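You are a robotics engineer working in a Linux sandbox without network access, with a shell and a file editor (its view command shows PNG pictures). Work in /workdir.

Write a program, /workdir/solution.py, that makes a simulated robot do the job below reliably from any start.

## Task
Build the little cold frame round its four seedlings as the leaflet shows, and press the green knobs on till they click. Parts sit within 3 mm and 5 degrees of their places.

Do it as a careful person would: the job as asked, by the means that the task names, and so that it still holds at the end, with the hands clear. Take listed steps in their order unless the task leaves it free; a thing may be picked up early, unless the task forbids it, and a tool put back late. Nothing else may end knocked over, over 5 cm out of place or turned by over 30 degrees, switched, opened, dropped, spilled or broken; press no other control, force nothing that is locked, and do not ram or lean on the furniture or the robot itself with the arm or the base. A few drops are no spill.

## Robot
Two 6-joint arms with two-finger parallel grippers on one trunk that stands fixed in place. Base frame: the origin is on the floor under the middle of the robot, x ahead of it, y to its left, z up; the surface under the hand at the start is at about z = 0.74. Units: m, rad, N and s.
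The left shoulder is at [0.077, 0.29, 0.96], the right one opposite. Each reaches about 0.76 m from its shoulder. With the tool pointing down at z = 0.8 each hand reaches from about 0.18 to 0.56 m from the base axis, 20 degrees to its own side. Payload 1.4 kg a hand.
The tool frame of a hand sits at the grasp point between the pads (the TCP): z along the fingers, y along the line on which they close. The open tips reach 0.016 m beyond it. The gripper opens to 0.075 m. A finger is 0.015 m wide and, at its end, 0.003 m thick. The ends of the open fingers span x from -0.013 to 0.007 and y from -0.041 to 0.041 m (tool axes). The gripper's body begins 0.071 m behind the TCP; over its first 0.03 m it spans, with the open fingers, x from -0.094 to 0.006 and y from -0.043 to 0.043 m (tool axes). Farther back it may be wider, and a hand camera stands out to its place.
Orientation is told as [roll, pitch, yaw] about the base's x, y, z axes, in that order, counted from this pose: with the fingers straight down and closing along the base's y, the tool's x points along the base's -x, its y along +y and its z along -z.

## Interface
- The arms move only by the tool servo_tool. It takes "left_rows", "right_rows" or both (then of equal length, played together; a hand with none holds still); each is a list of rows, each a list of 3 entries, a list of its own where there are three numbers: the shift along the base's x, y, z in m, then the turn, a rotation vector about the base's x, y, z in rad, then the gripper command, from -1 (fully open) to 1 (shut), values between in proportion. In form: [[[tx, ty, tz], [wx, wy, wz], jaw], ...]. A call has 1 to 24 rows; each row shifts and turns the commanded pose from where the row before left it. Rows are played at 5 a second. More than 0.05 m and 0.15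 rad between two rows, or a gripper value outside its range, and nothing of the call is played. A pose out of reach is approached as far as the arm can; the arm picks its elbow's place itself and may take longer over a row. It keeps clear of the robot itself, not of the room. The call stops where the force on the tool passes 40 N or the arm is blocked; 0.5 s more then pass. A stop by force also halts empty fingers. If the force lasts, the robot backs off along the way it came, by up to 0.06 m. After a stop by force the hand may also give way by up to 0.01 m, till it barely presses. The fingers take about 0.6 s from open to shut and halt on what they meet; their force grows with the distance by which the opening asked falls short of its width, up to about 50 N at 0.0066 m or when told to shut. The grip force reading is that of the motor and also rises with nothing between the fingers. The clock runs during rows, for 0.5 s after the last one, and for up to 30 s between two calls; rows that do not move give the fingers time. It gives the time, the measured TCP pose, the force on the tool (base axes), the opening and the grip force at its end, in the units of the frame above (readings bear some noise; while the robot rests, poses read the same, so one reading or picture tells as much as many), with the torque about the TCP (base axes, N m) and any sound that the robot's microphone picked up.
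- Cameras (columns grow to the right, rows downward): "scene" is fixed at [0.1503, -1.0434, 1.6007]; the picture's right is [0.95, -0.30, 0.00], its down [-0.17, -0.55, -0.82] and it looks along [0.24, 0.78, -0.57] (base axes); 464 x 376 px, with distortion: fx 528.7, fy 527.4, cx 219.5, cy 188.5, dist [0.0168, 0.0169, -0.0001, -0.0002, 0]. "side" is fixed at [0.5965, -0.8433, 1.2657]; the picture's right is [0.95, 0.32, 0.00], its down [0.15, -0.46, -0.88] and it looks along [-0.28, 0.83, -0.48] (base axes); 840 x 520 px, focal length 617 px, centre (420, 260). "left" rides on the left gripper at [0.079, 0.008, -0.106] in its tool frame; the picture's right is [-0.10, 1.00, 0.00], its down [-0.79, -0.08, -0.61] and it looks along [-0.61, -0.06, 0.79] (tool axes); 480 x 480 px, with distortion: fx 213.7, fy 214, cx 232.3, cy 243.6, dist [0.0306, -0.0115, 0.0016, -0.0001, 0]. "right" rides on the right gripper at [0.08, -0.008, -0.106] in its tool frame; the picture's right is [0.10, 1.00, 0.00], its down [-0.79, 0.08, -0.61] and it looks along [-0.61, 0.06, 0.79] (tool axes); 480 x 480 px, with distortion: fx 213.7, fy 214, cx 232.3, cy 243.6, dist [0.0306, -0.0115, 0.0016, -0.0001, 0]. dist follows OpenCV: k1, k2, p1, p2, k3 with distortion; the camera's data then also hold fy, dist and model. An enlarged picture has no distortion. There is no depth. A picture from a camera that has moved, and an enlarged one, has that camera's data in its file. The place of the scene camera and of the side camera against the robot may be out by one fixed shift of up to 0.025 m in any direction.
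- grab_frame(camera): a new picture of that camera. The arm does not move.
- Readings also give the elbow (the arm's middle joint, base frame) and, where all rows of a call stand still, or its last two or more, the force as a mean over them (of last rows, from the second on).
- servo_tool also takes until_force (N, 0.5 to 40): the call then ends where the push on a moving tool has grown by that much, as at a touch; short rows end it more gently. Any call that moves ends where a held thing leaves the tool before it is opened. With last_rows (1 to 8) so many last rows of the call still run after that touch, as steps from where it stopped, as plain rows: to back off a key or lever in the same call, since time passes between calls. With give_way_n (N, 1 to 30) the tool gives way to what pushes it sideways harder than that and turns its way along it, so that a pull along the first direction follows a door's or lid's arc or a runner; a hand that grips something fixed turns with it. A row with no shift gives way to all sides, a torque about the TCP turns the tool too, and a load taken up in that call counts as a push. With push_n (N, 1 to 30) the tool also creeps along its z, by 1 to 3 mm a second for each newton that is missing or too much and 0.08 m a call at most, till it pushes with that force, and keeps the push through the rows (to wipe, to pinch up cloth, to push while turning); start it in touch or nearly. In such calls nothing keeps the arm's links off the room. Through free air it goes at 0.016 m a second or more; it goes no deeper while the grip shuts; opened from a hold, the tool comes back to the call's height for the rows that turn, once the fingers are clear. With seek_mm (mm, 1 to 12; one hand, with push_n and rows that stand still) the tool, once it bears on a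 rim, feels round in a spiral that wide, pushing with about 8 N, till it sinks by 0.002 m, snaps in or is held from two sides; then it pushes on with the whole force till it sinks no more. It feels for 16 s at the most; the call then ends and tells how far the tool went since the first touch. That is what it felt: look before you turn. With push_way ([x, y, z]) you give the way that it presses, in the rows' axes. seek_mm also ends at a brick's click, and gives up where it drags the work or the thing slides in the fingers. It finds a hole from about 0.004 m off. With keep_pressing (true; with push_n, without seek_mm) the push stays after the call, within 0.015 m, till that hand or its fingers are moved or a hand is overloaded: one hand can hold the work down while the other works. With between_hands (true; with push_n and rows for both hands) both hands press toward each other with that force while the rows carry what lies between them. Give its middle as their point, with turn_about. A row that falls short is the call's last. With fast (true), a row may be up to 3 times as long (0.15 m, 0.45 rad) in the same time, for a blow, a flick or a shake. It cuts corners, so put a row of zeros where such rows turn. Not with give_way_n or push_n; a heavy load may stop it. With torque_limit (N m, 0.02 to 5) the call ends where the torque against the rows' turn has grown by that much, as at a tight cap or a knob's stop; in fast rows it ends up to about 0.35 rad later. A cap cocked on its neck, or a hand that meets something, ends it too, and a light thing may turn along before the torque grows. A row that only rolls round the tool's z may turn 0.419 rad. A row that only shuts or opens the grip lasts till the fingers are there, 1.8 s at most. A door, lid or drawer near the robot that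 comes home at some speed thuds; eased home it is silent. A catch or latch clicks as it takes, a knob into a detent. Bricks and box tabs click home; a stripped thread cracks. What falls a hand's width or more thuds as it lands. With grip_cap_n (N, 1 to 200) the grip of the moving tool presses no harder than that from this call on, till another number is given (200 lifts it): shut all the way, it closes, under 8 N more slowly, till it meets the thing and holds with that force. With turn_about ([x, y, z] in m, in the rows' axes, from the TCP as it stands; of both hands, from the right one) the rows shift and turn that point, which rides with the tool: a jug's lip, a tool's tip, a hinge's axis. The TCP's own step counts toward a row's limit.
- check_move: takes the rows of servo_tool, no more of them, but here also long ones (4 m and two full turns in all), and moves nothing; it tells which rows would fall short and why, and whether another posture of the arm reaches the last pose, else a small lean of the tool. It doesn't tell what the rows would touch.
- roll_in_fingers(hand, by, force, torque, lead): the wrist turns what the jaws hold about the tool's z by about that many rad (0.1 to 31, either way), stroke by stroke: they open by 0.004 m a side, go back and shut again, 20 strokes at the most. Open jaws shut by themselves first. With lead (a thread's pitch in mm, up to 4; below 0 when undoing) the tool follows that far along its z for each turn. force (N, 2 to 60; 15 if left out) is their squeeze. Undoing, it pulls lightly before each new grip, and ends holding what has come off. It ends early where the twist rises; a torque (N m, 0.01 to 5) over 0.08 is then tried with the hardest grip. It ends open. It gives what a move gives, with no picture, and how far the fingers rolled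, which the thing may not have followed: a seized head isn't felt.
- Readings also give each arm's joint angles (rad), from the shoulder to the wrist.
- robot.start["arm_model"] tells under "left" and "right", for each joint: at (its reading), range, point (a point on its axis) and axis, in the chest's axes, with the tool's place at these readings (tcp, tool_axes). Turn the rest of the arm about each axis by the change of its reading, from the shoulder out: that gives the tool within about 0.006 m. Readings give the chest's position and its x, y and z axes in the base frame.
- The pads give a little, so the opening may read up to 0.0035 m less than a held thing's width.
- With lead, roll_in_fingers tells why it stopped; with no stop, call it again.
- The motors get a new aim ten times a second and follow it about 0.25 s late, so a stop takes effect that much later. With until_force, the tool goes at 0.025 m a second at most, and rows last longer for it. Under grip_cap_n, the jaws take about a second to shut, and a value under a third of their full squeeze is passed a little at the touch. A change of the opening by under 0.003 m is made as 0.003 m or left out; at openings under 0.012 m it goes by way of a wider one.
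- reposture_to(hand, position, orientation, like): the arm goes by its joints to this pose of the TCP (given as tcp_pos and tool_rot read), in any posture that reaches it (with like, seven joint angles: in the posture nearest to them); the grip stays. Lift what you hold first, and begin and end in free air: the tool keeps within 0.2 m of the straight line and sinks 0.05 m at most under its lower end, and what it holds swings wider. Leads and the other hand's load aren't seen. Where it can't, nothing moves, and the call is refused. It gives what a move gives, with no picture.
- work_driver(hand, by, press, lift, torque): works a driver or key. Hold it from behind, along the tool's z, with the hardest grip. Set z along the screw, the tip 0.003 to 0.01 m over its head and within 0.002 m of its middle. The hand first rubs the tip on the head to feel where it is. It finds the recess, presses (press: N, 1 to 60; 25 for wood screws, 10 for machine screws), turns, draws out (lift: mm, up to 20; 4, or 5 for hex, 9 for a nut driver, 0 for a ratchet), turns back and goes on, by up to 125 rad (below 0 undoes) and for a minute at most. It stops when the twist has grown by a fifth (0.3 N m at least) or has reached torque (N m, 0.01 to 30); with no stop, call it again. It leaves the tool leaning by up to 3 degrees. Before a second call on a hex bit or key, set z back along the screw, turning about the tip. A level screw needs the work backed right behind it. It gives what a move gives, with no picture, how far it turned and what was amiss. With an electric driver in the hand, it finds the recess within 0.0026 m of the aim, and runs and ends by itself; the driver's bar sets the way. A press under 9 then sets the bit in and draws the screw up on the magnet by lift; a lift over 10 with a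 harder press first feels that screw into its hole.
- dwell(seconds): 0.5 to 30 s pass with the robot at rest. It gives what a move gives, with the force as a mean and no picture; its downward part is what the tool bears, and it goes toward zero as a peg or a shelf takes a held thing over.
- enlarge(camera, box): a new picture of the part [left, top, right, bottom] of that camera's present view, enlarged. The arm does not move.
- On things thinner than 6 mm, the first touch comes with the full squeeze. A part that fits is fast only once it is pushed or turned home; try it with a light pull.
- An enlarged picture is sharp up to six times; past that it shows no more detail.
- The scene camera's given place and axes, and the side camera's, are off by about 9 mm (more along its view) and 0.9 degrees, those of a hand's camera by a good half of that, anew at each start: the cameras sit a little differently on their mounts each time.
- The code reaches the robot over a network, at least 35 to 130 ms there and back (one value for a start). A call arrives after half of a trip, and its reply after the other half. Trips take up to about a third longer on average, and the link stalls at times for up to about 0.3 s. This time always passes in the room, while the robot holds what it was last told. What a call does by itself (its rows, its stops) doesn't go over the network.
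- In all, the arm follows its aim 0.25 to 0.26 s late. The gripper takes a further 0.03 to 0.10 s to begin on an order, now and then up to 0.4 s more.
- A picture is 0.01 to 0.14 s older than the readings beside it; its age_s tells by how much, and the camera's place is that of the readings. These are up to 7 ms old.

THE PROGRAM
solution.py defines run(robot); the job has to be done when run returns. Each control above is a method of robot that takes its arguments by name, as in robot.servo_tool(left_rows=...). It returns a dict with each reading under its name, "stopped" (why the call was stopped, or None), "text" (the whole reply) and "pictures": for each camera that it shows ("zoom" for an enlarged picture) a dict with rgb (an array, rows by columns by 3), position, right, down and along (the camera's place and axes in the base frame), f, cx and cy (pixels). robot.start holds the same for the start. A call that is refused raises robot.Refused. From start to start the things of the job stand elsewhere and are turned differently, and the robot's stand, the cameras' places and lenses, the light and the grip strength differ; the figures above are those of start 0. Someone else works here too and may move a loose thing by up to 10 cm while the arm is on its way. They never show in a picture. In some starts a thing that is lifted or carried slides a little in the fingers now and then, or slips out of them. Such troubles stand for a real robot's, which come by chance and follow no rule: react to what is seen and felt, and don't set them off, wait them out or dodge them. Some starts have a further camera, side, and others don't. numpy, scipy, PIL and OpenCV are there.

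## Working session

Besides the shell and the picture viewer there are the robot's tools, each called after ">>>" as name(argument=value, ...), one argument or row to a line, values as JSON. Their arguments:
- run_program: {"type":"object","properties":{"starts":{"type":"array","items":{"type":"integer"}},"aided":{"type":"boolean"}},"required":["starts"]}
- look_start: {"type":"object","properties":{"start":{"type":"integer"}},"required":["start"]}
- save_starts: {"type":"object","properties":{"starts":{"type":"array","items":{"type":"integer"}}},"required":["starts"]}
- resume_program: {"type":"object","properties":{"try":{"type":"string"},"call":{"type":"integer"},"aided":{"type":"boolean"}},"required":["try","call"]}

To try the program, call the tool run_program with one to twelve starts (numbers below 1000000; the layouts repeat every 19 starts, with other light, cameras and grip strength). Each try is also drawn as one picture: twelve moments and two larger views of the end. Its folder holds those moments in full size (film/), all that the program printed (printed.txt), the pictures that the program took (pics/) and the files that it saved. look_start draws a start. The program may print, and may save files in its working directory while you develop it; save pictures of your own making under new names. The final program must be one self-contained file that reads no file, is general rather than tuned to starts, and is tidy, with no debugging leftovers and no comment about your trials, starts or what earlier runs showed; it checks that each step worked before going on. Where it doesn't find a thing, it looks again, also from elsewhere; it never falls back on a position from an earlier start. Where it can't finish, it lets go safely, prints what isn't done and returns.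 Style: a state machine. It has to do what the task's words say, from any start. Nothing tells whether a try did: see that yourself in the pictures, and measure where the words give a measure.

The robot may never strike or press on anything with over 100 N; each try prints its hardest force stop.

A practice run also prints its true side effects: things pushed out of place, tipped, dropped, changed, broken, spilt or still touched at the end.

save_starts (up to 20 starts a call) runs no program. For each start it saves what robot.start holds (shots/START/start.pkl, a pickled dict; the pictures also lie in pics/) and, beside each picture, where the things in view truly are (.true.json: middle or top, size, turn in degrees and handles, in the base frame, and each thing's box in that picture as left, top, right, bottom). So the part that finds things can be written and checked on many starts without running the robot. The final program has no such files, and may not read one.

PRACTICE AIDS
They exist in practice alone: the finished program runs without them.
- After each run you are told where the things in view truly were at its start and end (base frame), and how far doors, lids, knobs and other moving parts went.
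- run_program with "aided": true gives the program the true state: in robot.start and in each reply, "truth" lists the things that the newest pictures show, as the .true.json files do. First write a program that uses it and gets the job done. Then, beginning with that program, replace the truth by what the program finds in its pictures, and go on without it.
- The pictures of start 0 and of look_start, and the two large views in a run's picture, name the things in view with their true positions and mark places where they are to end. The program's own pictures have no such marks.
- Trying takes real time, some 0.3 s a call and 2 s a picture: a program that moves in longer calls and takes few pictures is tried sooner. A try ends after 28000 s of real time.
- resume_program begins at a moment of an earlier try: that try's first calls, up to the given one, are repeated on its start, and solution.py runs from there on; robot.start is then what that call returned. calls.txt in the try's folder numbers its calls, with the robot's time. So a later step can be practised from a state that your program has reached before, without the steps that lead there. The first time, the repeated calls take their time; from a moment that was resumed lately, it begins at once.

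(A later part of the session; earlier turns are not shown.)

```bash
cd /workdir; cat src/g_job.py | head -520
```

```text
from f_plan import *

# ----------------------------------------------------------------------------
# The job, as a state machine: each state is a method that returns the next one.
#
#   wake -> survey -> choose -> grasp -> carry -> insert -> (press) -> release -> verify -> choose ...
#   grasp -> slide or lay_down -> choose;  choose -> inspect -> choose;  choose -> finish -> report
#   after a setback: recover -> choose -> survey, or give_up -> finish -> report
# ----------------------------------------------------------------------------

SETBACKS, PRESSES, SLACK_GRIP = 14, 3, 2.0


class Lost(Trouble):
    """A thing is not where it should be."""

    def __init__(self, thing):
        super().__init__(f'the {thing.kind} is not where it should be', thing)


def is_flat(thing):
    return thing.kind not in ('pot', 'knob', 'lid')


def grip_doubt(thing, size=1.0):
    """How a held thing may lie otherwise between the pads."""
    sway = 0.2 if is_flat(thing) else size
    return spread(2 * size, 0.25, 2 * size, sway, 2 * size, sway, about=inverse(thing.offset))


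def seat_doubt(thing):
    """How a thing may stand otherwise where it has been put."""
    return spread(1, 1, 1, 1, 1, 1 * bool(thing.shape.symmetry))


def straighten(thing):
    """A flat thing lies flat between the pads: takes the rest out of its offset in the hand."""
    if is_flat(thing):
        tool = inverse(thing.offset)
        axis = np.eye(3)[abs(tool[:3, 1]).argmax()]
        axis *= axis @ tool[:3, 1] / abs(axis @ tool[:3, 1])
        thing.offset = inverse(stepped(tool, [*-axis * (axis @ tool[:3, 3]), *np.cross(tool[:3, 1], axis)]))


def pivot(thing, offset):
    """How far a pane has turned between the pads since it lay at this offset."""
    return lean(inverse(offset) @ thing.offset) * ('pane' in thing.kind)


def off_middle(thing, offset, grasp):
    """How far a thing at this offset in the hand lies from the middle between the pads."""
    return Thing(thing.kind, offset).mark()[1] if thing.kind == 'knob' else (offset @ grasp)[1, 3]


def foot_misses(thing, goal):
    """For the corners of the thing's foot: the way from where they would be at the goal to where they are."""
    corners = np.vstack(thing.shape.solids)
    foot = corners[corners[:, 2] < corners[:, 2].min() + 1 * MM] * ((1, 1, 1) if thing.shape.symmetry else (0, 0, 1))
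    return carry(thing.pose, foot) - carry(goal, foot)


def level_miss(thing, goal):
    return norm(foot_misses(thing, goal)[:, :2]).max()


def sits_on(thing, seat):
    """Whether the thing is in its seat, turned any of the ways that look alike."""
    off, symmetry = inverse(seat.pose) @ thing.pose, thing.shape.symmetry or 1e-6
    turned = (heading(off) + symmetry / 2) % symmetry - symmetry / 2
    return norm(off[:3, 3]) < 3 * MM and np.hypot(lean(off), turned) < 5 * DEG


def has_clicked(arm):
    return 'snap' in arm.heard or 'click' in arm.heard


class Job(Planner):
    def __init__(self, robot):
        super().__init__(robot)
        self.move, self.origin, self.goal, self.anchor = None, None, None, None
        self.troubles, self.surveys, self.surveyed, self.lost = [], 0, False, []
        self.unpressed, self.clicked = [], set()
        self.unchecked = [['pot'], ['pot', 'post'], ['lid']]

    def run(self):
        """Any fault in a state counts as a setback, so that the job never ends with a part in a hand."""
        state = self.wake
        while state:
            try:
                state = state()
            except Trouble as trouble:
                state = self.set_back(trouble)
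            except Exception as error:
                state = self.set_back(Trouble(f'a step could not be worked out: {error}'))

    def set_back(self, trouble):
        """Notes a trouble, and gives the state that follows it."""
        print(f'Setback: {trouble}.')
        self.troubles.append(trouble.with_traceback(None))
        if len(self.troubles) <= SETBACKS:
            return self.recover
        return self.give_up if len(self.troubles) == SETBACKS + 1 else self.report

    # Before the building.

    def wake(self):
        """Calibrates each arm by looking at the base from many postures."""
        self.park_both()
        sightings, tips, misfits, self.base = [], {}, np.zeros(0), None
        for arm in self.arms:
            self.find_base(arm)
            for count, _ in enumerate(self.tour(arm, self.varied_postures(arm, 7 + len(self.troubles)))):
                if arm not in tips and (seen := self.sight_fingers(arm)) is not None:
                    tips[arm] = seen
                view = self.look(arm, self.base.corners(), 25)
                pose = self.sight_base(view)
                if pose is not None:
                    pose = pose @ turn('z', np.pi * (pose[:2, 0] @ self.base.pose[:2, 0] < 0))
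                    sightings.append((arm, arm.read_joints(), inverse(view.pose) @ pose))
                if sightings and (count == 1 or count >= 6):
                    misfits = self.calibrate(sightings, tips)
            self.park(arm)
        if len(tips) < 2 or (misfits < 6).sum() < 0.8 * max(14, len(misfits)):
            raise Trouble('the arms are not calibrated')
        self.things.append(self.base)
        self.lay_out_seats()
        return self.survey

    def half_table(self, arm):
        return grid(np.arange(0.24, 0.8, 0.04), np.arange(-0.1, 0.6, 0.04) * -arm.side, [TABLE])

    def find_base(self, arm):
        middle = grid(np.arange(0.3, 0.6, 0.04), np.arange(-0.15, 0.3, 0.04), [TABLE])
        for _ in self.tour(arm, self.cover(arm, middle, 3 + len(self.troubles))):
            pose = self.sight_base(self.look(arm))
            if pose is not None:
                self.base = self.base or Thing('base', upright(pose, TABLE + BOARD * MM))
                return
        raise Trouble('the base is not to be seen')

    def survey(self):
        """Finds whatever is not known yet, and the holders anew. Each survey looks from more places than the last."""
        self.surveys += 1
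        self.park_both()
        views = []
        for arm in self.arms:
            arm.opening = 0.0
            views += [self.look(arm) for _ in self.tour(arm, self.cover(arm, self.half_table(arm), min(3 + self.surveys, 7)))]
            self.park(arm)
        for holder in [self.base] + self.racks():
            self.find_again(holder, views)
        for kind in GREENS:
            spots = Spots(kind, views)
            self.lost += [thing for thing in self.loose(kind) if thing not in self.lost and spots.votes(thing.mark()[None]) < Spots.LEAST]
        for kind in self.missing():
            self.spot(kind, views)
        if self.missing():
            raise Trouble(f'a {self.missing()[0]} is not to be seen')
        for rack in self.racks():
            if len(self.riders(rack)) > 1:
                self.check_rack(rack)
        if self.table is None:
            self.outline_table()
        for thing in list(self.lost):
            if self.seek(thing, views, [other for other in self.things if other not in self.lost]):
                self.lost.remove(thing)
        if self.lost:
            raise Trouble(f'a {self.lost[0].kind} is not to be found')
        self.surveyed = True
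        return self.choose

    # One part after another.

    def choose(self):
        self.move = None
        if not self.surveyed:
            return self.survey
        if any('pop' in arm.heard for arm in self.arms):
            self.unpressed = [seat for seat in self.seats['knob'] if seat.part]
        for arm in self.arms:
            arm.heard = ''
        kind = next((kind for kind in self.seats if self.free_seats(kind)), None)
        if self.unpressed:
            self.move = self.plan_press(self.unpressed[0])
        elif self.unchecked and not any(map(self.free_seats, self.unchecked[0])):
            return self.inspect
        elif kind:
            self.move = (self.plan_righting() or self.plan_freeing() or self.plan_slide(kind) or self.plan_clearing()
                         or self.plan_move(kind) or kind == 'knob' and self.plan_fetch())
            if not self.move:
                raise Trouble(f'no grasp gets a {kind} to its place', self.loose(kind)[0])
        return self.grasp if self.move else self.finish

    def reach(self, arm, tool, rise):
        """Takes the hand to a height above the tool pose."""
        postures = arm.posture(shift(z=np.array([0, rise])) @ tool)[0]
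        self.make_way(arm, postures)
        if not self.travel(arm, postures[1]):
            raise Trouble(f'the {arm.name} arm finds no clear way')

    def views(self, arms, points):
        return [self.look(arm, points, 25) for arm in arms]

    def sight(self, arms, thing, size=1.0):
        """Measures a thing that stands on the table or in its holder. Tells whether it is there."""
        views = self.views(arms, thing.corners())
        return self.match(views, thing, size * holder_doubt(thing), thing.parent, CERTAIN * (size >= 1))[0] >= FOUND

    def close_in(self):
        """Takes the open hand round the thing. A knob's lean hardly shows, so there the hand only follows its head."""
        arm, thing, grasp, _ = self.move
        planned, lift, eyes = Thing(thing.kind, standing(thing.pose)), HANDLING[thing.kind].lift, [arm]

        def tool():
            return (shift(*thing.mark() - planned.mark()) @ planned.pose if thing.kind == 'knob' else standing(thing.pose)) @ grasp

        self.reach(arm, tool(), lift)
        if not self.sight(eyes, thing):
            eyes.append(self.other(arm))
            self.watch(eyes[1], thing.corners(), 40 * DEG, past=self.riders(self.base))
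            if not self.sight(eyes, thing):
                raise Lost(thing)
            self.reach(arm, tool(), lift)
        for _ in range(3):
            arm.bring(tool(), until_force=12)
            self.sight(eyes, thing, 0.4)
            miss = norm((tool() - arm.hand.pose)[:3, 3] * (1, 1, 0.7))
            if miss < 1.8 * MM:
                return
        if miss > 6 * MM:
            raise Trouble(f'the {arm.name} hand does not get round the {thing.kind}', thing)

    def grasp(self):
        arm, thing, grasp, seat = self.move
        handling = handling_at(thing.kind, thing.pose) if seat else HANDLING[thing.kind]
        arm.opening = handling.opening + 2 * abs(off_middle(thing, inverse(grasp), grasp))
        self.close_in()
        offset = inverse(arm.hand.pose) @ thing.pose
        arm.grip(0.0, grip_cap_n=HANDLING[thing.kind].squeeze)
        self.check_hold(arm, thing)
        if seat and not isinstance(seat, Seat):
            return self.slide
        if seat in self.unpressed:
            self.anchor = arm.hand.pose
            return self.press
        self.origin, lift = Seat(thing.kind, standing(thing.offset), thing.parent), self.lift(thing)
        thing.parent, thing.offset = arm.hand, shift(y=-off_middle(thing, offset, grasp)) @ offset
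        arm.held = thing
        self.unseat(thing)
        stop = arm.glide([[0, 0, height, 0, 0, 0] for height in np.linspace(0, lift, int(lift / 0.04) + 2)[1:]])
        if stop:
            raise Trouble(f'the lift of the {thing.kind} was stopped: {stop}')
        return self.carry if seat else self.lay_down

    def lay_down(self):
        """Lays a fetched knob down in the open, and has the table surveyed for how it lies."""
        self.go_aside()
        self.let_go(*self.move[:2])
        self.lost, self.surveyed = [self.move.thing], False
        return self.choose

    def slide(self):
        arm, handle, _, goal = self.move
        holder = handle.parent or handle
        start, home = holder.pose, self.home(holder)
        self.shifts[holder] += 1
        poses = stepped(start, np.linspace(0, 1, 11)[1:, None] * step_between(start, goal.pose))
        arm.glide(step_between(arm.hand.pose, poses @ inverse(start) @ arm.hand.pose))
        holder.offset = poses[-2]
        arm.grip(HANDLING[handle.kind].opening)
        arm.rise(HANDLING[handle.kind].lift)
        try:
            if holder is not self.base:
                self.check_rack(holder)
            elif not self.sight([arm], holder, 1.5):
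                raise Lost(holder)
        finally:
            self.ways_home[holder] = inverse(holder.pose) @ home
        return self.choose

    def holds(self, arm, thing):
        """Whether the fingers, once at rest, are on the thing. One that is carried may have slid till they hold a narrower part of it."""
        if arm.read('grasp_force') < SLACK_GRIP:
            arm.grip(arm.opening)
        width = HANDLING[thing.kind].width
        widest = width + (2 if self.move.seat else 7) * MM
        narrowest = max(1.5 * MM, (0.5 if arm.held else 0.8) * width - 0.5 * MM)
        return narrowest < arm.read('width') < widest and arm.read('grasp_force') >= SLACK_GRIP

    def check_hold(self, arm, thing):
        if not self.holds(arm, thing):
            raise Lost(thing)

    def turn_costs(self, seat, turns):
        """What it costs to bring the part to the seat as it is held, for each of the ways to turn it there."""
        arm, thing = self.move[:2]
        opening = HANDLING[thing.kind].width + 2 * RELEASE_GAP
        return rate(arm, seat.pose @ turns @ inverse(thing.offset), seat.hover, opening, self.fixtures(thing), 0.1)

    def best_turn(self, seat):
        """How to turn the held part at the seat, or None if the arm can't bring it there."""
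        handling = HANDLING[self.move.thing.kind]
        turns = turn('z', np.array(handling.turns) * 2 * np.pi / handling.grasps.shape[1])
        costs = self.turn_costs(seat, turns)
        return Node(turns[costs.argmin()], seat) if np.isfinite(costs.min()) else None

    def carry(self):
        arm, thing, _, seat = self.move
        self.check_hold(arm, thing)
        straighten(thing)
        self.match(self.views([arm], thing.corners()), thing, grip_doubt(thing), None, FOUND)
        self.goal = self.best_turn(seat)
        if not self.goal:
            raise Trouble(f'the {thing.kind} can not be brought to its place as it is held')
        self.reach(arm, self.goal.pose @ inverse(thing.offset), seat.hover)
        if seat.parent:
            self.watch(self.other(arm), self.scene_points(), 35 * DEG)
        return self.insert

    def scene_points(self):
        """Corners of a box around the seat and the part that hangs over it."""
        thing, seat = self.move.thing, self.move.seat
        corners = np.vstack(thing.shape.solids)
        half = np.maximum(abs(corners[:, :2]).max(0) + 0.012, 0.055 if thing.kind == 'knob' else 0.04)
        return carry(self.goal.pose, block(*half, (-0.01, seat.entry + min(corners[:, 2].max(), 0.05))))

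    def measure(self, size=1.0):
        """Measures the part against its seat, with the cameras of both hands. Gives its matching share."""
        arm, thing, _, seat = self.move
        if arm.held:
            self.check_hold(arm, thing)
            straighten(thing)
        freedom = grip_doubt(thing, size) if arm.held else seat_doubt(thing)
        views = self.views(self.arms if seat.parent else [arm], np.vstack([self.scene_points(), thing.corners()]))
        sure = (CERTAIN if size >= 1 else CONFIRMED) if arm.held else 0.0
        share, holder_share = self.match(views, thing, freedom, seat.parent, sure)
        if 'pane' in thing.kind and share >= FOUND and self.height() > seat.entry + 0.01:
            find_ends(thing, freedom, views, self.things)
        if seat.parent and holder_share < FOUND:
            raise Lost(seat.parent)
        return share

    def align(self, offset, tolerance):
        """Brings the held part to an offset from its seat. Tells False where a pane is held up, or catches and turns between the pads."""
        arm, thing = self.move[:2]
        held, stops = thing.offset, 0
        for attempt in range(7):
            goal = offset @ self.goal.pose
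            poised = norm((thing.pose - goal)[:3, 2]) < 3 * DEG and abs((thing.pose - goal)[2, 3]) < 2 * MM
            if poised and level_miss(thing, goal) < tolerance * (1 + 0.1 * attempt):
                break
            stops += bool(arm.bring(goal @ inverse(thing.offset), until_force=10))
            self.measure(0.5)
            if 'pane' in thing.kind and stops > 2 or pivot(thing, held) > 5 * DEG:
                return False
        return True

    def height(self):
        """How far the part's foot is above its seat, at the highest."""
        return foot_misses(self.move.thing, self.goal.pose)[:, 2].max()

    def lower(self):
        """Lets the part down, at first only into the mouth of its seat. Tells whether it has gone all the way; else it is raised again.

        A part that is held up makes the soft wrist swerve, but a pane turns between the pads instead, so it is looked at.
        A hand that merely trails its command is sent on.
        """
        arm, thing, _, seat = self.move
        self.anchor, orders = arm.hand.pose, []
        home, deep = HANDLING[thing.kind].home, seat.entry > 0.05
        mouth, inside = max(seat.entry - (11 if deep else 7) * MM, -3 * MM), max(seat.entry - 2.5 * MM, 4.5 * MM)

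        def sink(level, force):
            orders.append(self.height() - level)
            return arm.rise(-orders[-1], until_force=force), norm((arm.hand.pose - self.anchor)[:2, 3])

        stop, swerve = sink(mouth, 8)
        if self.height() > inside and swerve < 1.6 * MM and arm.load() < 4:
            stop, swerve = sink(mouth, 8)
        if not (stop or deep) and 1 * MM < self.height() < inside and swerve < 3 * MM:
            sink(-3 * MM, 8)
        self.measure(0.7)
        for force in (8, 10) if deep else [10]:
            if home < self.height() < seat.entry - 3 * MM and level_miss(thing, self.goal.pose) < 4.5 * MM:
                sink(-3 * MM, force)
                self.measure(0.7)
        rests = not seat.parent and home < self.height() < 12 * MM and sink(-3 * MM, 8)[0]
        if rests or has_clicked(arm) or self.height() < home and level_miss(thing, self.goal.pose) < 9 * MM:
            return True
        arm.rise(min(sum(orders), seat.entry + 18 * MM - self.height()) + 2 * MM)
        return False

    def aim(self, attempt):
        """Where to try the seat: each time a little farther from where the cameras have it.

        A knob that meets its peg swerves the way that the fingers point, so it is aimed short.
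        """
        ahead = self.move.arm.hand.pose[:2, 2] * (self.move.thing.kind == 'knob')
        aside = 0.3 * max(attempt - 1, 0) * np.array([np.cos(2.4 * attempt), np.sin(2.4 * attempt)]) - 3 * min(norm(ahead), 0.6) * ahead
        return shift(*aside * MM, self.move.seat.entry + 3 * MM)

    def take_stock(self, anew=False):
        """Measures the held part afresh. If it is hard to see, or with anew, the other hand looks from elsewhere."""
        arm, thing, _, seat = self.move
        if anew or self.measure() < CONFIRMED:
            if seat.parent:
                self.watch(self.other(arm), self.scene_points(), 35 * DEG, anew=True)
            if self.measure() < FOUND:
                raise Trouble(f'the {thing.kind} does not lie in the hand as it should')

    def insert(self):
        """Tries the seat till the part goes in. A pane is lined up above the pegs first, and anew after a hitch on its way down."""
        arm, thing, _, seat = self.move
        self.take_stock()
        held, passed, hitches = thing.offset, False, 0
        for attempt in range(9):
            if 'pane' in thing.kind and not passed:
                self.align(shift(z=seat.hover), 1.5 * MM)
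            passed = self.align(self.aim(attempt), 1.0 * MM if seat.parent and thing.kind != 'pot' else 1.4 * MM)
            if not passed:
                hitches += 1
                arm.rise(seat.hover - foot_misses(thing, self.goal.pose)[:, 2].min())
            elif self.lower():
                return self.press if seat in self.seats['knob'] and (has_clicked(arm) or not thing.leans()) else self.release
            self.take_stock(anew=attempt % 3 == 2 or not passed)
            if hitches > 2 or pivot(thing, held) > 18 * DEG or np.isinf(self.turn_costs(seat, self.goal.offset[None])):
                break
        raise Trouble(f'the {thing.kind} does not go in')

    def press(self):
        """Pushes the knob down, harder and harder, till it clicks. One that has clicked before may stay silent."""
        arm, seat = self.move.arm, self.move.seat
        for force in (6, 11, 16, 20, 24, 27, 30, 33, 35, 35):
            if has_clicked(arm) or arm.bear(force, self.anchor):
                break
        for _ in range(5):
            if arm.load() > 3:
                arm.bear(1, self.anchor)
        if has_clicked(arm):
            self.clicked.add(seat)
            self.unpressed = [other for other in self.unpressed if other is not seat]
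        elif seat in self.unpressed:
            self.unpressed.remove(seat)
            self.failures.append(self.move)
        return self.release

    def release(self):
        arm, thing, _, seat = self.move
        arm.grip(HANDLING[thing.kind].width + 2 * RELEASE_GAP)
        arm.held = None
        thing.ride(seat.parent)
        arm.rise(min(seat.hover, 0.06))
        return self.choose if seat.part is thing else self.verify

    def verify(self):
        """Checks that the part stays where it was put, from further places before it is taken to be amiss."""
        arm, thing, _, seat = self.move
        final, seen = seat in self.seats[thing.kind], False
        for elevation in (None, 55, 35):
            if elevation:
                self.watch(arm, self.scene_points(), elevation * DEG, anew=True)
            thing.offset = seat.offset @ self.goal.offset
            seen = self.measure() >= CONFIRMED
            if seen and (not final or thing.kind == 'knob' or sits_on(thing, seat)):
                break
        else:
            raise Trouble(f'the {thing.kind} is not in its place') if seen else Lost(thing)
        if not final:
            self.put_aside.add(thing)
            return self.choose
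        if thing.kind == 'knob' and seat not in self.clicked:
            self.unpressed += [seat] * PRESSES
        seat.part = thing
        if thing.kind == 'frame':
            self.top_out(seat)
        return self.choose

    def inspect(self):
        """Looks a finished step over with both hands. A part that has come out of its place is put in anew."""
        seats = [seat for kind in self.unchecked[0] for seat in self.seats[kind]]
        points = np.vstack([seats[0].parent.corners()] + [seat.part.corners()[::8] for seat in seats])
        for elevation, anew in ((45, False), (65, True)):
            for arm in self.arms:
                self.watch(arm, points, elevation * DEG, anew)
            views = self.views(self.arms, points)
            shares = [self.match(views, seat.part, seat_doubt(seat.part), seat.parent)[0] for seat in seats]
            seats = [seat for seat, share in zip(seats, shares) if share < CONFIRMED or not sits_on(seat.part, seat)]
            if not seats:
                self.unchecked.pop(0)
                return self.choose
        thing = seats[0].part
        self.unseat(thing)
        raise Lost(thing)

    # Setbacks, and the end.

    def refuge(self):
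        """Where to put the held part down: as near as can be to where it came from, and not where that has failed."""
        thing = self.move.thing
        failed = [move.seat.pose for move in self.failures if move.thing is thing and move.seat]

        def effort(stop):
            return norm((stop.pose - self.origin.pose)[:3, 3]) + any(norm((stop.pose - pose)[:3, 3]) < 0.01 for pose in failed)

        return next(filter(self.best_turn, sorted([self.origin] + self.stops(thing), key=effort)[:40]), None)

    def go_aside(self):
        """Takes the held part over a free place on the table, as upright as the hand can hold it there."""
        arm, thing = self.move[:2]
        x, y, costs = np.reshape([(*stop.pose[:2, 3], stop.cost) for stop in self.table_stops(thing)[::3]], (-1, 3)).T
        tools = hand_pose(np.c_[x, y, 0 * x], np.arctan2(y + 0.3 * arm.side, x), np.array(TILTS)[:, None] * DEG)
        tools = shift(z=TABLE - carry(tools @ thing.offset, np.vstack(thing.shape.solids))[..., 2].min(-1)) @ tools
        costs = costs + lean(tools @ thing.offset) / (5 * DEG) + rate(arm, tools, 0.04, HANDLING[thing.kind].opening, self.fixtures(thing))
        if np.isfinite(costs).any():
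            self.reach(arm, tools.reshape(-1, 4, 4)[costs.argmin()], 0.04)

    def recover(self):
        """Frees the hand, putting a held part down, and has the table surveyed anew."""
        lost, self.surveyed = [self.troubles[-1].thing], False
        if not self.seats:
```

```bash
cd /workdir; sed -n 520,580p src/g_job.py; cat src/f_plan.py
```

```text
        if not self.seats:
            return self.wake
        if self.move:
            arm, thing, _, seat = self.move
            self.failures.append(self.move)
            near_seat = seat and norm((thing.pose - seat.pose)[:2, 3]) < 0.02
            arm.grip(arm.opening)
            if arm.held and self.holds(arm, thing):
                if near_seat:
                    arm.rise(np.clip(seat.pose[2, 3] + seat.hover - thing.pose[2, 3], 0, seat.hover))
                refuge = seat and self.refuge()
                if refuge:
                    self.move = self.move._replace(seat=refuge)
                    return self.carry
                self.go_aside()
            elif arm.held and near_seat:
                return self.release
            lost += [thing] * bool(arm.held)
            self.let_go(arm, thing)
        self.lost = [thing for thing in self.loose(*SEATS) if thing in self.lost + lost]
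        return self.choose

    def let_go(self, arm, thing):
        """Opens the hand and takes it clear. A part that it still holds is first let down till it rests."""
        handling = HANDLING[thing.kind]
        if arm.held:
            if self.holds(arm, thing):
                arm.rise(TABLE - 3 * MM - thing.corners()[:, 2].min(), until_force=6)
            arm.held, thing.parent, thing.offset = None, self.origin.parent, self.origin.offset
        arm.grip(handling.opening)
        arm.rise(np.clip(0.96 - arm.hand.pose[2, 3], 0, handling.lift))

    def give_up(self):
        print('Stopped after too many setbacks.')
        if self.move:
            self.let_go(*self.move[:2])
        return self.finish

    def finish(self):
        """Takes the hands clear."""
        self.park_both()
        return self.report

    def report(self):
        left = [f'{len(self.free_seats(kind))} x {kind}' for kind in self.seats if self.free_seats(kind)]
        if self.unpressed or any(seat.part and seat not in self.clicked for seat in self.seats.get('knob', [])):
            left.append('a knob may be loose')
        if left or not self.seats:
            print(f'Not done: {", ".join(left) or "all of it"}.')
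        else:
            print('Done: all parts are in their places, and each knob has clicked.')
        return None


def run(robot):
    Job(robot).run()
from e_bench import *

# ----------------------------------------------------------------------------
# How each kind of part is held, where it goes, and which grasp suits a move.
# ----------------------------------------------------------------------------

class Handling:
    """How a kind of part is held and put in; given in millimetres, degrees and newtons.

    styles: (height on the part, offset along it, lean of the hand, depth toward the finger tips, cost).
    Each style is tried from a number of bearings. entry: how far above its seat the part first meets it.
    spare: how much wider than the part the hand opens. care: the share of the usual room that it leaves round other things.
    """

    def __init__(self, kind, width, styles, bearings, lift, hover=0, entry=0, home=3.5,
                 squeeze=200, spare=16, care=1.0, floor=-100, posts=()):
        height, along, tilt, depth, costs = np.array(styles, float).T
        grasps = shift(along * MM, 0, height * MM) @ turn('y', -tilt * DEG) @ DOWN @ shift(2 * MM, 0, -depth * MM)
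        sunk = floor * MM - carry(grasps, FINGER.skin)[..., 2].min(1)
        grasps = shift(z=sunk.clip(0, None)) @ grasps
        around = [Thing(kind, shift(z=1.0))] + [Thing('post', shift(x * MM, 0, 1.0)) for x in posts]
        free = clearance([Thing('palm', shift(z=1.0) @ grasps, shape=PALM)], around) > 6 * MM
        free &= clearance([Thing('finger', shift(z=1.0) @ grasps, shape=FINGER)], around[1:]) > 3 * MM
        self.grasps = turn('z', np.arange(bearings) * 2 * np.pi / bearings) @ grasps[free, None]
        self.costs = (costs + (abs(tilt - 15) / 35) ** 2)[free, None]
        self.width, self.lift, self.hover, self.entry, self.home = np.array([width, lift, hover, entry, home]) * MM
        self.squeeze, self.care, self.opening = squeeze, care, (width + spare) * MM
        self.turns = range(0, bearings, max(1, round(SHAPES[kind].symmetry / (2 * np.pi) * bearings)))


def styles(heights, offsets, tilts, depths, price=0.0):
    """Every combination; the first height, offset and depth are the best ones."""
    return [(h, a, t, d, 0.3 * (h != heights[0]) + price * abs(a) + 1.0 * (d != depths[0]))
            for h, a, t, d in itertools.product(heights, offsets, tilts, depths)]


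TILTS = (-15, 0, 10, 20, 30, 40, 50, 60)
# A far pot is taken by the very finger tips, with the hand as flat as its camera allows.
AT_ARMS_LENGTH = [(43, 0, 64, 11, 1)] + [(43.3, -short, 66, 11, 1.2 + short ** 2 / 12) for short in (0, 2, 4, 6, 8)]
# The flatter the hand, the sooner a knob wedges on its peg.
FROM_ABOVE = [(16, 0, tilt, 6, 0.06 * max(tilt - 30, 0)) for tilt in TILTS[1:]]
HANDLING = {
    'base': Handling('base', 21, styles([-6], [-42, 42], TILTS, [13]), 2, lift=40, floor=-8),
    'pot': Handling('pot', 46, styles([42], [0], TILTS[1:], [2]) + AT_ARMS_LENGTH, 24,
                    lift=60, hover=80, entry=WELL_DEPTH, squeeze=10, care=0.4),
    'post': Handling('post', 22, styles([76, 58], [0], TILTS, [0]), 4, lift=55, hover=60, entry=TENON),
    'short pane': Handling('short pane', 4, styles([82, 64], [0, -20, 20, 35], TILTS, [0], 0.015), 2,
                           lift=35, hover=125, entry=POST_HEIGHT, posts=(-65, 65)),
    'long pane': Handling('long pane', 4, styles([82, 64], [0, -25, 25, -50, 50], TILTS, [0], 0.015), 2,
                          lift=35, hover=125, entry=POST_HEIGHT, posts=(-95, 95)),
    'frame': Handling('frame', 26, styles([5], [0, -15], TILTS, [13], 0.03), 2, lift=40, hover=40, entry=PEG_TOP - POST_HEIGHT, floor=1.5),
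    'knob': Handling('knob', 22, FROM_ABOVE, 24, lift=70, hover=35, entry=11.5, home=5.5, floor=5),
    'lid': Handling('lid', 20, styles([25], [0], TILTS[1:], [3]), 24, lift=55, hover=40, entry=5.7, home=2.5, floor=8)}
HANDLING['frame'].grasps = turn('z', 90 * DEG) @ HANDLING['frame'].grasps
POT_TILTS = (0, 15, 30, 45, 55, 60, 70, 83, 96, 110, 128, -20, -35, -50, -65, -83, -110)
FALLEN = {
    'pot': Handling('pot', 46, styles([42, 28], [0], POT_TILTS, [4, 10]), 24, lift=60, spare=10, care=0.5),
    'post': Handling('post', 22, styles([58, 76, 30], [0], (0, 30, 58, 66, 74, 90, 115, -60, -90, -115), [9.5]), 4,
                     lift=55, spare=10, care=0.5),
    'knob': Handling('knob', 22, styles([16], [0], (0, 25, 50, 83, 110, 130, 148, -50, -83, -110), [10.5, 12.5]), 24,
                     lift=70, spare=10, care=0.5)}


def handling_at(kind, poses):
    return FALLEN[kind] if kind in FALLEN and np.min(lean(poses)) > LEANING else HANDLING[kind]


def seat_at(x, y, z, yaw=0):
    return shift(x * MM, y * MM, z * MM) @ turn('z', yaw * DEG)


# The leaflet's steps in their order, each with its seats on the base.
SEATS = {'pot': [seat_at(x, y, -WELL_DEPTH) for x, y in WELLS],
         'post': [seat_at(x, y, 0, 180 + 90 * k) for k, (x, y) in enumerate(CORNERS)],
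         'short pane': [seat_at(x, 0, 0, 90) for x in (-95, 95)],
         'long pane': [seat_at(0, y, 0) for y in (-65, 65)],
         'frame': [seat_at(0, 0, POST_HEIGHT)],
         'knob': [seat_at(x, y, POST_HEIGHT + FRAME_HEIGHT) for x, y in CORNERS],
         'lid': [seat_at(x, 0, POST_HEIGHT + LEDGE) for x in (-44.5, 44.5)]}


BATCH = 1500


def rate(arm, tools, rise, opening, obstacles=None, care=1.0):
    """What it costs to bring the hand straight down to each of the tool poses; infinite where it can't be done."""
    costs, gap = np.full(tools.shape[:-2], np.inf), (3 * care - 2) * MM
    if costs.size > BATCH:
        batches = np.array_split(tools.reshape(-1, 4, 4), costs.size // BATCH + 1)
        return np.concatenate([rate(arm, batch, rise, opening, obstacles, care) for batch in batches]).reshape(costs.shape)
    usable = (tools[..., 2, :3] @ HAND_CORNERS.T).min(-1) + tools[..., 2, 3] > TABLE + gap
    joints, slack = arm.posture(shift(z=np.array([0, rise / 2, rise + 0.005])) @ tools[usable][:, None])
    reached = slack.min(-1) > 0.05 * care - 0.02
    usable[usable] = reached
    costs[usable] = 0.08 / slack[reached].min(-1).clip(0.01, None)
    if obstacles is not None and reached.any():
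        parts = arm.parts(joints[reached].reshape(-1, 6), opening)
        fingers, rest = [clearance(group, obstacles).reshape(-1, 3).min(1) for group in (parts[:2], parts[2:3] + parts[4:])]
        tight = ramp(fingers, 8 * MM, 0) + 2 * ramp(rest, 25 * MM, 0) + 3 * ((fingers < 1 * MM) | (rest < 5 * MM))
        costs[usable] += np.where((fingers > gap) & (rest > 5 * care * MM), tight, np.inf)
    return costs


class Seat(Node):
    """A place for a kind of part, on the table or in a holder.

    The part comes down from hover and first meets the holder at entry; both are heights above the seat.
    """

    def __init__(self, kind, offset, holder, cost=0.0):
        super().__init__(offset, holder)
        handling, self.part, self.cost = HANDLING[kind], None, cost
        self.hover, self.entry = (handling.hover, handling.entry) if holder else (handling.lift, 0.0)
        if holder and holder.kind == 'pane rack':
            self.entry = (SLOT_TOP - SLOT_FLOOR) * MM


Move = collections.namedtuple('Move', 'arm thing grasp seat')
RELEASE_GAP = 3 * MM
RELAY, ASTRAY, OUT_OF_REACH = 9.0, 18.0, 40.0
WALLS = ('pot', 'post', 'short pane', 'long pane', 'frame')


# Slides in a holder's own axes: millimetres along x and y, and degrees. A pane can't drag its rack along the slot,
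# and it has play in it, so the rack may trail the hand.
TRAIL = np.array([0, 14, 2])
SLIDES = {'base': grid(either_way(14, 28, 42), either_way(14, 28, 42), either_way(9, 17, 25)),
          'pane rack': grid([0], either_way(14, 28, 42, 60, 80, 100), either_way(9, 17, 25, 34, 43, 52))}


def standing(pose):
    """The pose without the little lean that a part has in its holder."""
    return upright(pose, pose[2, 3]) if lean(pose) < LEANING else pose


def pairing_costs(picks, places):
    """For each part and seat the cost of the best grasp for both, or of a relay between two grasps."""
    direct = (picks[..., None, :, :, :] + places).min((-1, -2, -3))
    apart = picks.min((-1, -2, -3)).clip(None, OUT_OF_REACH)[..., None] + places.min((-1, -2, -3)).clip(None, OUT_OF_REACH)
    return np.minimum(direct, apart + RELAY)


def cheapest_pairing(costs):
    """The least sum over the last two axes (parts and seats) when each part gets a seat of its own."""
    parts, seats = costs.shape[-2:]
    if parts > seats:
        return cheapest_pairing(np.swapaxes(costs, -1, -2))
    return np.min([costs[..., range(parts), order].sum(-1) for order in itertools.permutations(range(seats), parts)], axis=0)


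class Planner(Bench):
    def __init__(self, robot):
        super().__init__(robot)
        self.seats, self.failures, self.shifts = {}, [], collections.Counter()
        self.ways_home, self.put_aside = {}, set()

    def lay_out_seats(self):
        self.seats = {kind: [Seat(kind, offset, self.base) for offset in offsets] for kind, offsets in SEATS.items()}

    def top_out(self, top):
        """Once the frame is on its seat, it holds the posts, and the knobs and lids go where it has their places."""
        for seat in self.seats['post'] + self.seats['knob'] + self.seats['lid']:
            seat.offset, seat.parent = inverse(top.offset) @ seat.offset, top.part
            if seat.part:
                seat.part.offset, seat.part.parent = seat.offset, seat.parent

    def free_seats(self, kind):
        return [seat for seat in self.seats[kind] if seat.part is None]

    def unseat(self, thing):
        for seat in self.seats[thing.kind]:
            if seat.part is thing:
                seat.part = None

    def loose(self, *kinds):
        return [thing for kind in kinds for thing in self.all(kind) if all(seat.part is not thing for seat in self.seats[kind])]

    def fallen(self):
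        return [thing for thing in self.loose(*FALLEN) if thing.leans()]

    def ready(self, *kinds):
        return [thing for thing in self.loose(*kinds) if thing not in self.fallen()]

    def fixtures(self, without):
        return [thing for thing in self.things if thing is not without] + [STAND]

    def walls(self):
        return [Thing(kind, seat.pose) for kind in WALLS for seat in self.seats[kind]]

    def lift(self, thing):
        """How far the thing has to be raised to be free."""
        handling = HANDLING[thing.kind]
        return max(handling.lift, handling.hover * (thing.parent is self.base))

    def pick_costs(self, kind, poses, obstacles=None, lift=0.0):
        """Costs by arm, style and bearing, on the last three axes."""
        handling = handling_at(kind, poses)
        tools = poses[..., None, None, :, :] @ handling.grasps
        costs = [rate(arm, tools, max(lift, handling.lift), handling.opening, obstacles, handling.care) for arm in self.arms]
        return np.stack(costs, -3) + handling.costs

    def picks(self, thing):
        """The costs of picking the thing up now. An arm and a lean of the hand that have failed with it cost more."""
        costs = self.pick_costs(thing.kind, standing(thing.pose), self.fixtures(thing), self.lift(thing))
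        tilts = lean(handling_at(thing.kind, thing.pose).grasps)
        for move in self.failures:
            costs[self.arms.index(move.arm)] += 1.5 * (move.thing is thing) * (abs(tilts - lean(move.grasp)) < 5 * DEG)
        return costs

    def place_costs(self, handling, poses, hover, obstacles=None):
        """Costs by arm, style and bearing, with the part turned the best of the ways that look alike."""
        tools = poses[..., None, None, :, :] @ handling.grasps
        costs = np.stack([rate(arm, tools, hover, handling.width + 2 * RELEASE_GAP, obstacles, handling.care) for arm in self.arms], -3)
        return np.min([np.roll(costs, k, -1) for k in handling.turns], axis=0)

    def seat_costs(self, handling, seats, obstacles=None):
        return self.place_costs(handling, np.array([seat.pose for seat in seats]), seats[0].hover, obstacles)

    def taken(self, seat, thing):
        others = [other for other in self.loose(*SEATS) if other is not thing]
        return clearance([Thing(thing.kind, shift(z=np.linspace(0, seat.hover, 4)) @ seat.pose)], others, table=False).min() < 1 * MM

    def move_of(self, thing, seat, costs):
        arm, style, bearing = np.unravel_index(costs.argmin(), costs.shape)
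        return Move(self.arms[arm], thing, handling_at(thing.kind, thing.pose).grasps[style, bearing], seat)

    def table_stops(self, thing, rest=STANDING):
        """Free places on the table for the thing in this way of resting. Tight ones cost more."""
        yaws = (0, 90)[:1 + bool(thing.shape.symmetry)] if rest is STANDING else range(0, 360, 45)
        x, y, yaw = grid(np.arange(0.27, 0.6, 0.03), np.arange(-0.42, 0.48, 0.03), yaws).T
        poses = shift(x, y, TABLE) @ turn('z', yaw * DEG) @ rest
        room = clearance([Thing(thing.kind, poses)], self.fixtures(thing), table=False) * self.on_table(poses) * self.on_table(shift(x, y))
        return [Seat(thing.kind, poses[k], None, 3 * ramp(room[k], 0.032, 0.015)) for k in np.argsort(-room)[:400] if room[k] > 0.015]

    def stops(self, thing):
        """Places where the thing can be stood on its way."""
        holes = [(seat.offset, self.base) for seat in self.free_seats(thing.kind)]
        if thing.kind == 'post':
            holes += [(seat_at(0, y, BOARD), rack) for rack in self.all('post rack') for y in POST_HOLES]
            holes = [(offset @ turn('z', k * 90 * DEG), holder) for offset, holder in holes for k in range(4)]
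        elif 'pane' in thing.kind:
            holes += [(seat_at(0, y, SLOT_FLOOR), rack) for rack in self.all('pane rack') for y in PANE_SLOTS]
        else:
            return self.table_stops(thing)
        stops = [Seat(thing.kind, offset, holder) for offset, holder in holes]
        return [stop for stop in stops if not self.taken(stop, thing)]

    def plan_relay(self, thing, stops, places, coming=()):
        """A move to one of the stops from which the thing gets on at these costs, also once the coming things stand in the way."""
        picks, handling = self.picks(thing), handling_at(thing.kind, thing.pose)
        if not stops or not np.isfinite(picks.min() + places.min()):
            return None
        poses, costs, hover = np.array([stop.pose for stop in stops]), np.array([stop.cost for stop in stops]), stops[0].hover

        def legs(chosen, obstacles):
            first = picks + self.place_costs(handling, poses[chosen], hover, obstacles)
            second = self.pick_costs(thing.kind, poses[chosen], obstacles and [*obstacles, *coming], hover) + places
            return first, first.min((1, 2, 3)) + second.min((1, 2, 3)) + costs[chosen]

        guesses = np.concatenate([legs(slice(start, start + 50), None)[1] for start in range(0, len(stops), 50)])
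        order = np.argsort(guesses)[:np.isfinite(guesses).sum()]
        for start in range(0, min(len(order), 80), 16):
            likely = order[start:start + 16]
            first, totals = legs(likely, self.fixtures(thing))
            if np.isfinite(totals.min()):
                return self.move_of(thing, stops[likely[totals.argmin()]], first[totals.argmin()])
        return None

    def plan_parking(self, thing):
        """A move that stands the thing where it is easy to get at when its turn comes."""
        places = self.seat_costs(HANDLING[thing.kind], self.free_seats(thing.kind) or self.seats[thing.kind]).clip(None, RELAY).mean(0)
        return self.plan_relay(thing, self.stops(thing), places, [] if thing.kind in WALLS else self.walls())

    def plan_righting(self):
        """A move that stands a fallen part up, or else lays it down so that it is nearer to being stood up."""
        for thing in self.fallen():
            if np.isfinite(self.picks(thing).min()):
                move = self.plan_parking(thing)
                places = self.seat_costs(FALLEN[thing.kind], self.stops(thing)).min(0)
                side_up = turn('z', np.round(np.arctan2(thing.pose[2, 1], -thing.pose[2, 0]) / (np.pi / 2)) * np.pi / 2)
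                for rest in RESTS[thing.kind] @ side_up:
                    if not move and LEANING < lean(rest) < max(lean(thing.pose), np.pi / 2) + 10 * DEG:
                        move, places = self.plan_relay(thing, self.table_stops(thing, rest), places), np.zeros_like(places)
                if move and self.shifts[thing] < 8:
                    self.shifts[thing] += 1
                    return move
        return None

    def plan_freeing(self):
        """A move that sets aside a neighbour of a fallen part that no hand can get at."""
        for thing in self.fallen():
            if not np.isfinite(self.picks(thing).min()):
                gaps = {other: clearance([thing], [other], table=False)[0] for other in self.all('pot') + self.ready('knob', 'lid', 'frame')}
                for other in sorted(gaps, key=gaps.get):
                    move = other is not thing and gaps[other] < 0.025 and self.shifts[other] < 2 and self.plan_parking(other)
                    if move:
                        self.shifts[other] += 2
                        return move
        return None

    def plan_clearing(self):
        """A move that sets aside a knob or a lid that the walls would shut off."""
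        for thing in self.ready('knob', 'lid'):
            obstacles = [other for other in self.fixtures(thing) if other.kind not in WALLS] + self.walls()
            if self.free_seats('post') and thing not in self.put_aside and self.pick_costs(thing.kind, thing.pose, obstacles).min() > 2.2:
                move = self.plan_parking(thing)
                if move and self.shifts[thing] < 4:
                    self.shifts[thing] += 1
                    return move
        return None

    def plan_press(self, seat):
        """A move that takes hold of a knob on its peg."""
        costs = self.picks(seat.part)
        if not np.isfinite(costs.min()):
            raise Trouble('no grasp reaches the loose knob')
        return self.move_of(seat.part, seat, costs)

    def plan_move(self, kind):
        """The move that leaves the rest of the step easiest: near parts and hard seats go first, relays before all."""
        things, seats = self.ready(kind), self.free_seats(kind)
        if not things:
            return None
        staying = [other for other in self.fixtures(None) if other not in things]
        later = pairing_costs(self.pick_costs(kind, np.array([standing(thing.pose) for thing in things]), staying),
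                              self.seat_costs(HANDLING[kind], seats, staying))
        options = []
        for (i, thing), (j, seat) in itertools.product(enumerate(things), enumerate(seats)):
            if not self.taken(seat, thing):
                rest = np.delete(np.delete(later, i, 0), j, 1)
                total = 0.7 * later[i, j] + (cheapest_pairing(rest) if rest.size else 0)
                options.append((total + 8 * thing.pose[0, 3] - 0.3 * later[:, j].min(), i, j))
        for _, i, j in sorted(options):
            picks, places = self.picks(things[i]), self.seat_costs(HANDLING[kind], [seats[j]], self.fixtures(things[i]))[0]
            if (picks + places).min() < picks.min() + RELAY:
                return self.move_of(things[i], seats[j], picks + places)
            move = self.plan_relay(things[i], self.stops(things[i]), places)
            if move:
                return move
        return None

    def plan_fetch(self):
        """A move that takes a knob by its round head, however it lies, to lay it down in the open.

        Beside a wall the hand may sway, or open wide and take the knob off its middle.
        """
        bearing, tilt, sway = grid(range(0, 360, 15), range(-24, 49, 12), either_way(12, 24)).T * DEG
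        handling, move, least = HANDLING['knob'], None, np.inf
        for thing, arm, aside in itertools.product(self.loose('knob'), self.arms, either_way(18 * MM)):
            tools = hand_pose(thing.mark(), bearing, tilt) @ turn('x', sway) @ shift(2 * MM, aside, -10 * MM)
            costs = rate(arm, tools, handling.lift, handling.opening + 2 * abs(aside), self.fixtures(thing), 0.5)
            costs += 4 * bool(aside) + 4 * abs(sway) + 2 * abs(tools[:, :3, 1] @ thing.pose[:3, 2])
            for failure in self.failures:
                costs += 3 * (failure.thing is thing) * (norm(step_between(thing.pose @ failure.grasp, tools)[:, 3:]) < 20 * DEG)
            if costs.min() < least and self.shifts[thing] < 7:
                move, least = Move(arm, thing, inverse(standing(thing.pose)) @ tools[costs.argmin()], None), costs.min()
        if move:
            self.shifts[move.thing] += 1
        return move

    def home(self, holder):
        """Where the base or the rack would stand if it had not been slid."""
        return holder.pose @ self.ways_home.get(holder, np.eye(4))

    def stray(self, holder, poses):
        """How far the poses are from the holder's home, in place and in turn, as shares of how far it may be left."""
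        offsets = inverse(self.home(holder)) @ poses
        return np.stack([norm(offsets[..., :2, 3]) / (45 * MM), abs(heading(offsets)) / (27 * DEG)])

    def slides(self, holder):
        """For each slide of the holder, none first: the poses that it gets to at the most and at the least, and the cost."""
        slides = SLIDES[holder.kind]
        x, y, yaw = np.stack([slides, slides - slides.clip(-TRAIL, TRAIL)], 1).T
        poses = holder.pose @ turn('z', yaw * DEG / 2) @ shift(x * MM, y * MM) @ turn('z', yaw * DEG / 2)
        steps = step_between(holder.pose, poses[0])
        group = self.riders(holder)
        others = [other for other in self.things if other not in group]
        room = np.min([clearance([Thing(part.kind, stepped(holder.pose, share * steps) @ inverse(holder.pose) @ part.pose)
                                  for part in group], others, table=False) for share in (1 / 3, 2 / 3, 1)], axis=0)
        stray = self.stray(holder, poses).max(1)
        costs = 2 + (1.35 if holder is self.base else 0.8) * stray.sum(0) + 0.4 * (0.005 - room).clip(0, None) / MM
        costs += np.where(self.on_table(poses[0]) & (self.shifts[holder] < 7), 3 * bool(self.shifts[holder]), np.inf)
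        costs[0] = 0
        return poses, costs + ASTRAY * (stray.max(0) > 1)

    def efforts(self, bases, racks):
        """What the posts, the panes and the frame would cost, for each pose of the base and each slide of the pane rack."""
        total = 0
        for kind in ('post', 'short pane', 'long pane', 'frame'):
            things, seats = self.ready(kind), self.free_seats(kind)
            if things and seats:
                sources = [racks @ standing(thing.offset) if thing.parent in self.all('pane rack') else standing(thing.pose)[None, None]
                           for thing in things]
                picks = self.pick_costs(kind, np.stack(np.broadcast_arrays(*sources), 2))
                places = self.place_costs(HANDLING[kind], bases[:, None] @ [seat.offset for seat in seats], seats[0].hover)
                total = total + cheapest_pairing(np.array([pairing_costs(picks, place) for place in places]))
        return total.max(1)

    def plan_slide(self, kind):
        """A move that slides the empty base, or the rack by a pane: to bring parts and seats into easy reach, or back home."""
        rack, = self.all('pane rack')
        if len(self.riders(self.base)) == 1:
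            holder, handles, (poses, costs), (racks, rack_costs) = self.base, [self.base], self.slides(self.base), self.slides(rack)
            costs += (self.efforts(poses[0], racks) + rack_costs).min(1)
        elif 'pane' in kind:
            holder, handles, (poses, costs) = rack, self.riders(rack)[1:], self.slides(rack)
            costs += self.efforts(self.base.pose[None], poses)[0]
        else:
            return None
        picks = {handle: self.picks(handle) for handle in handles}
        for pose in poses[0, np.argsort(costs)[:(costs < costs[0]).sum()]]:
            grips = {handle: cost + self.pick_costs(handle.kind, pose @ inverse(holder.pose) @ standing(handle.pose))
                     for handle, cost in picks.items()}
            for handle in sorted(grips, key=lambda handle: grips[handle].min()):
                if np.isfinite(grips[handle].min()):
                    return self.move_of(handle, Node(pose), grips[handle])
        return self.plan_handle(rack, *handles) if holder is rack and len(handles) == 1 else None

    def plan_handle(self, rack, pane):
        """A move that puts the last pane into the nearest slot of a rack that is astray, to slide it back by."""
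        stops = [stop for stop in self.stops(pane) if stop.parent is rack]
        nearest = min(stops, key=lambda stop: (self.home(rack) @ stop.offset)[0, 3])
        if self.stray(rack, rack.pose).max() > 1 and norm((nearest.pose - pane.pose)[:3, 3]) > 0.03:
            return self.plan_relay(pane, [nearest], np.zeros(1))
        return None
```

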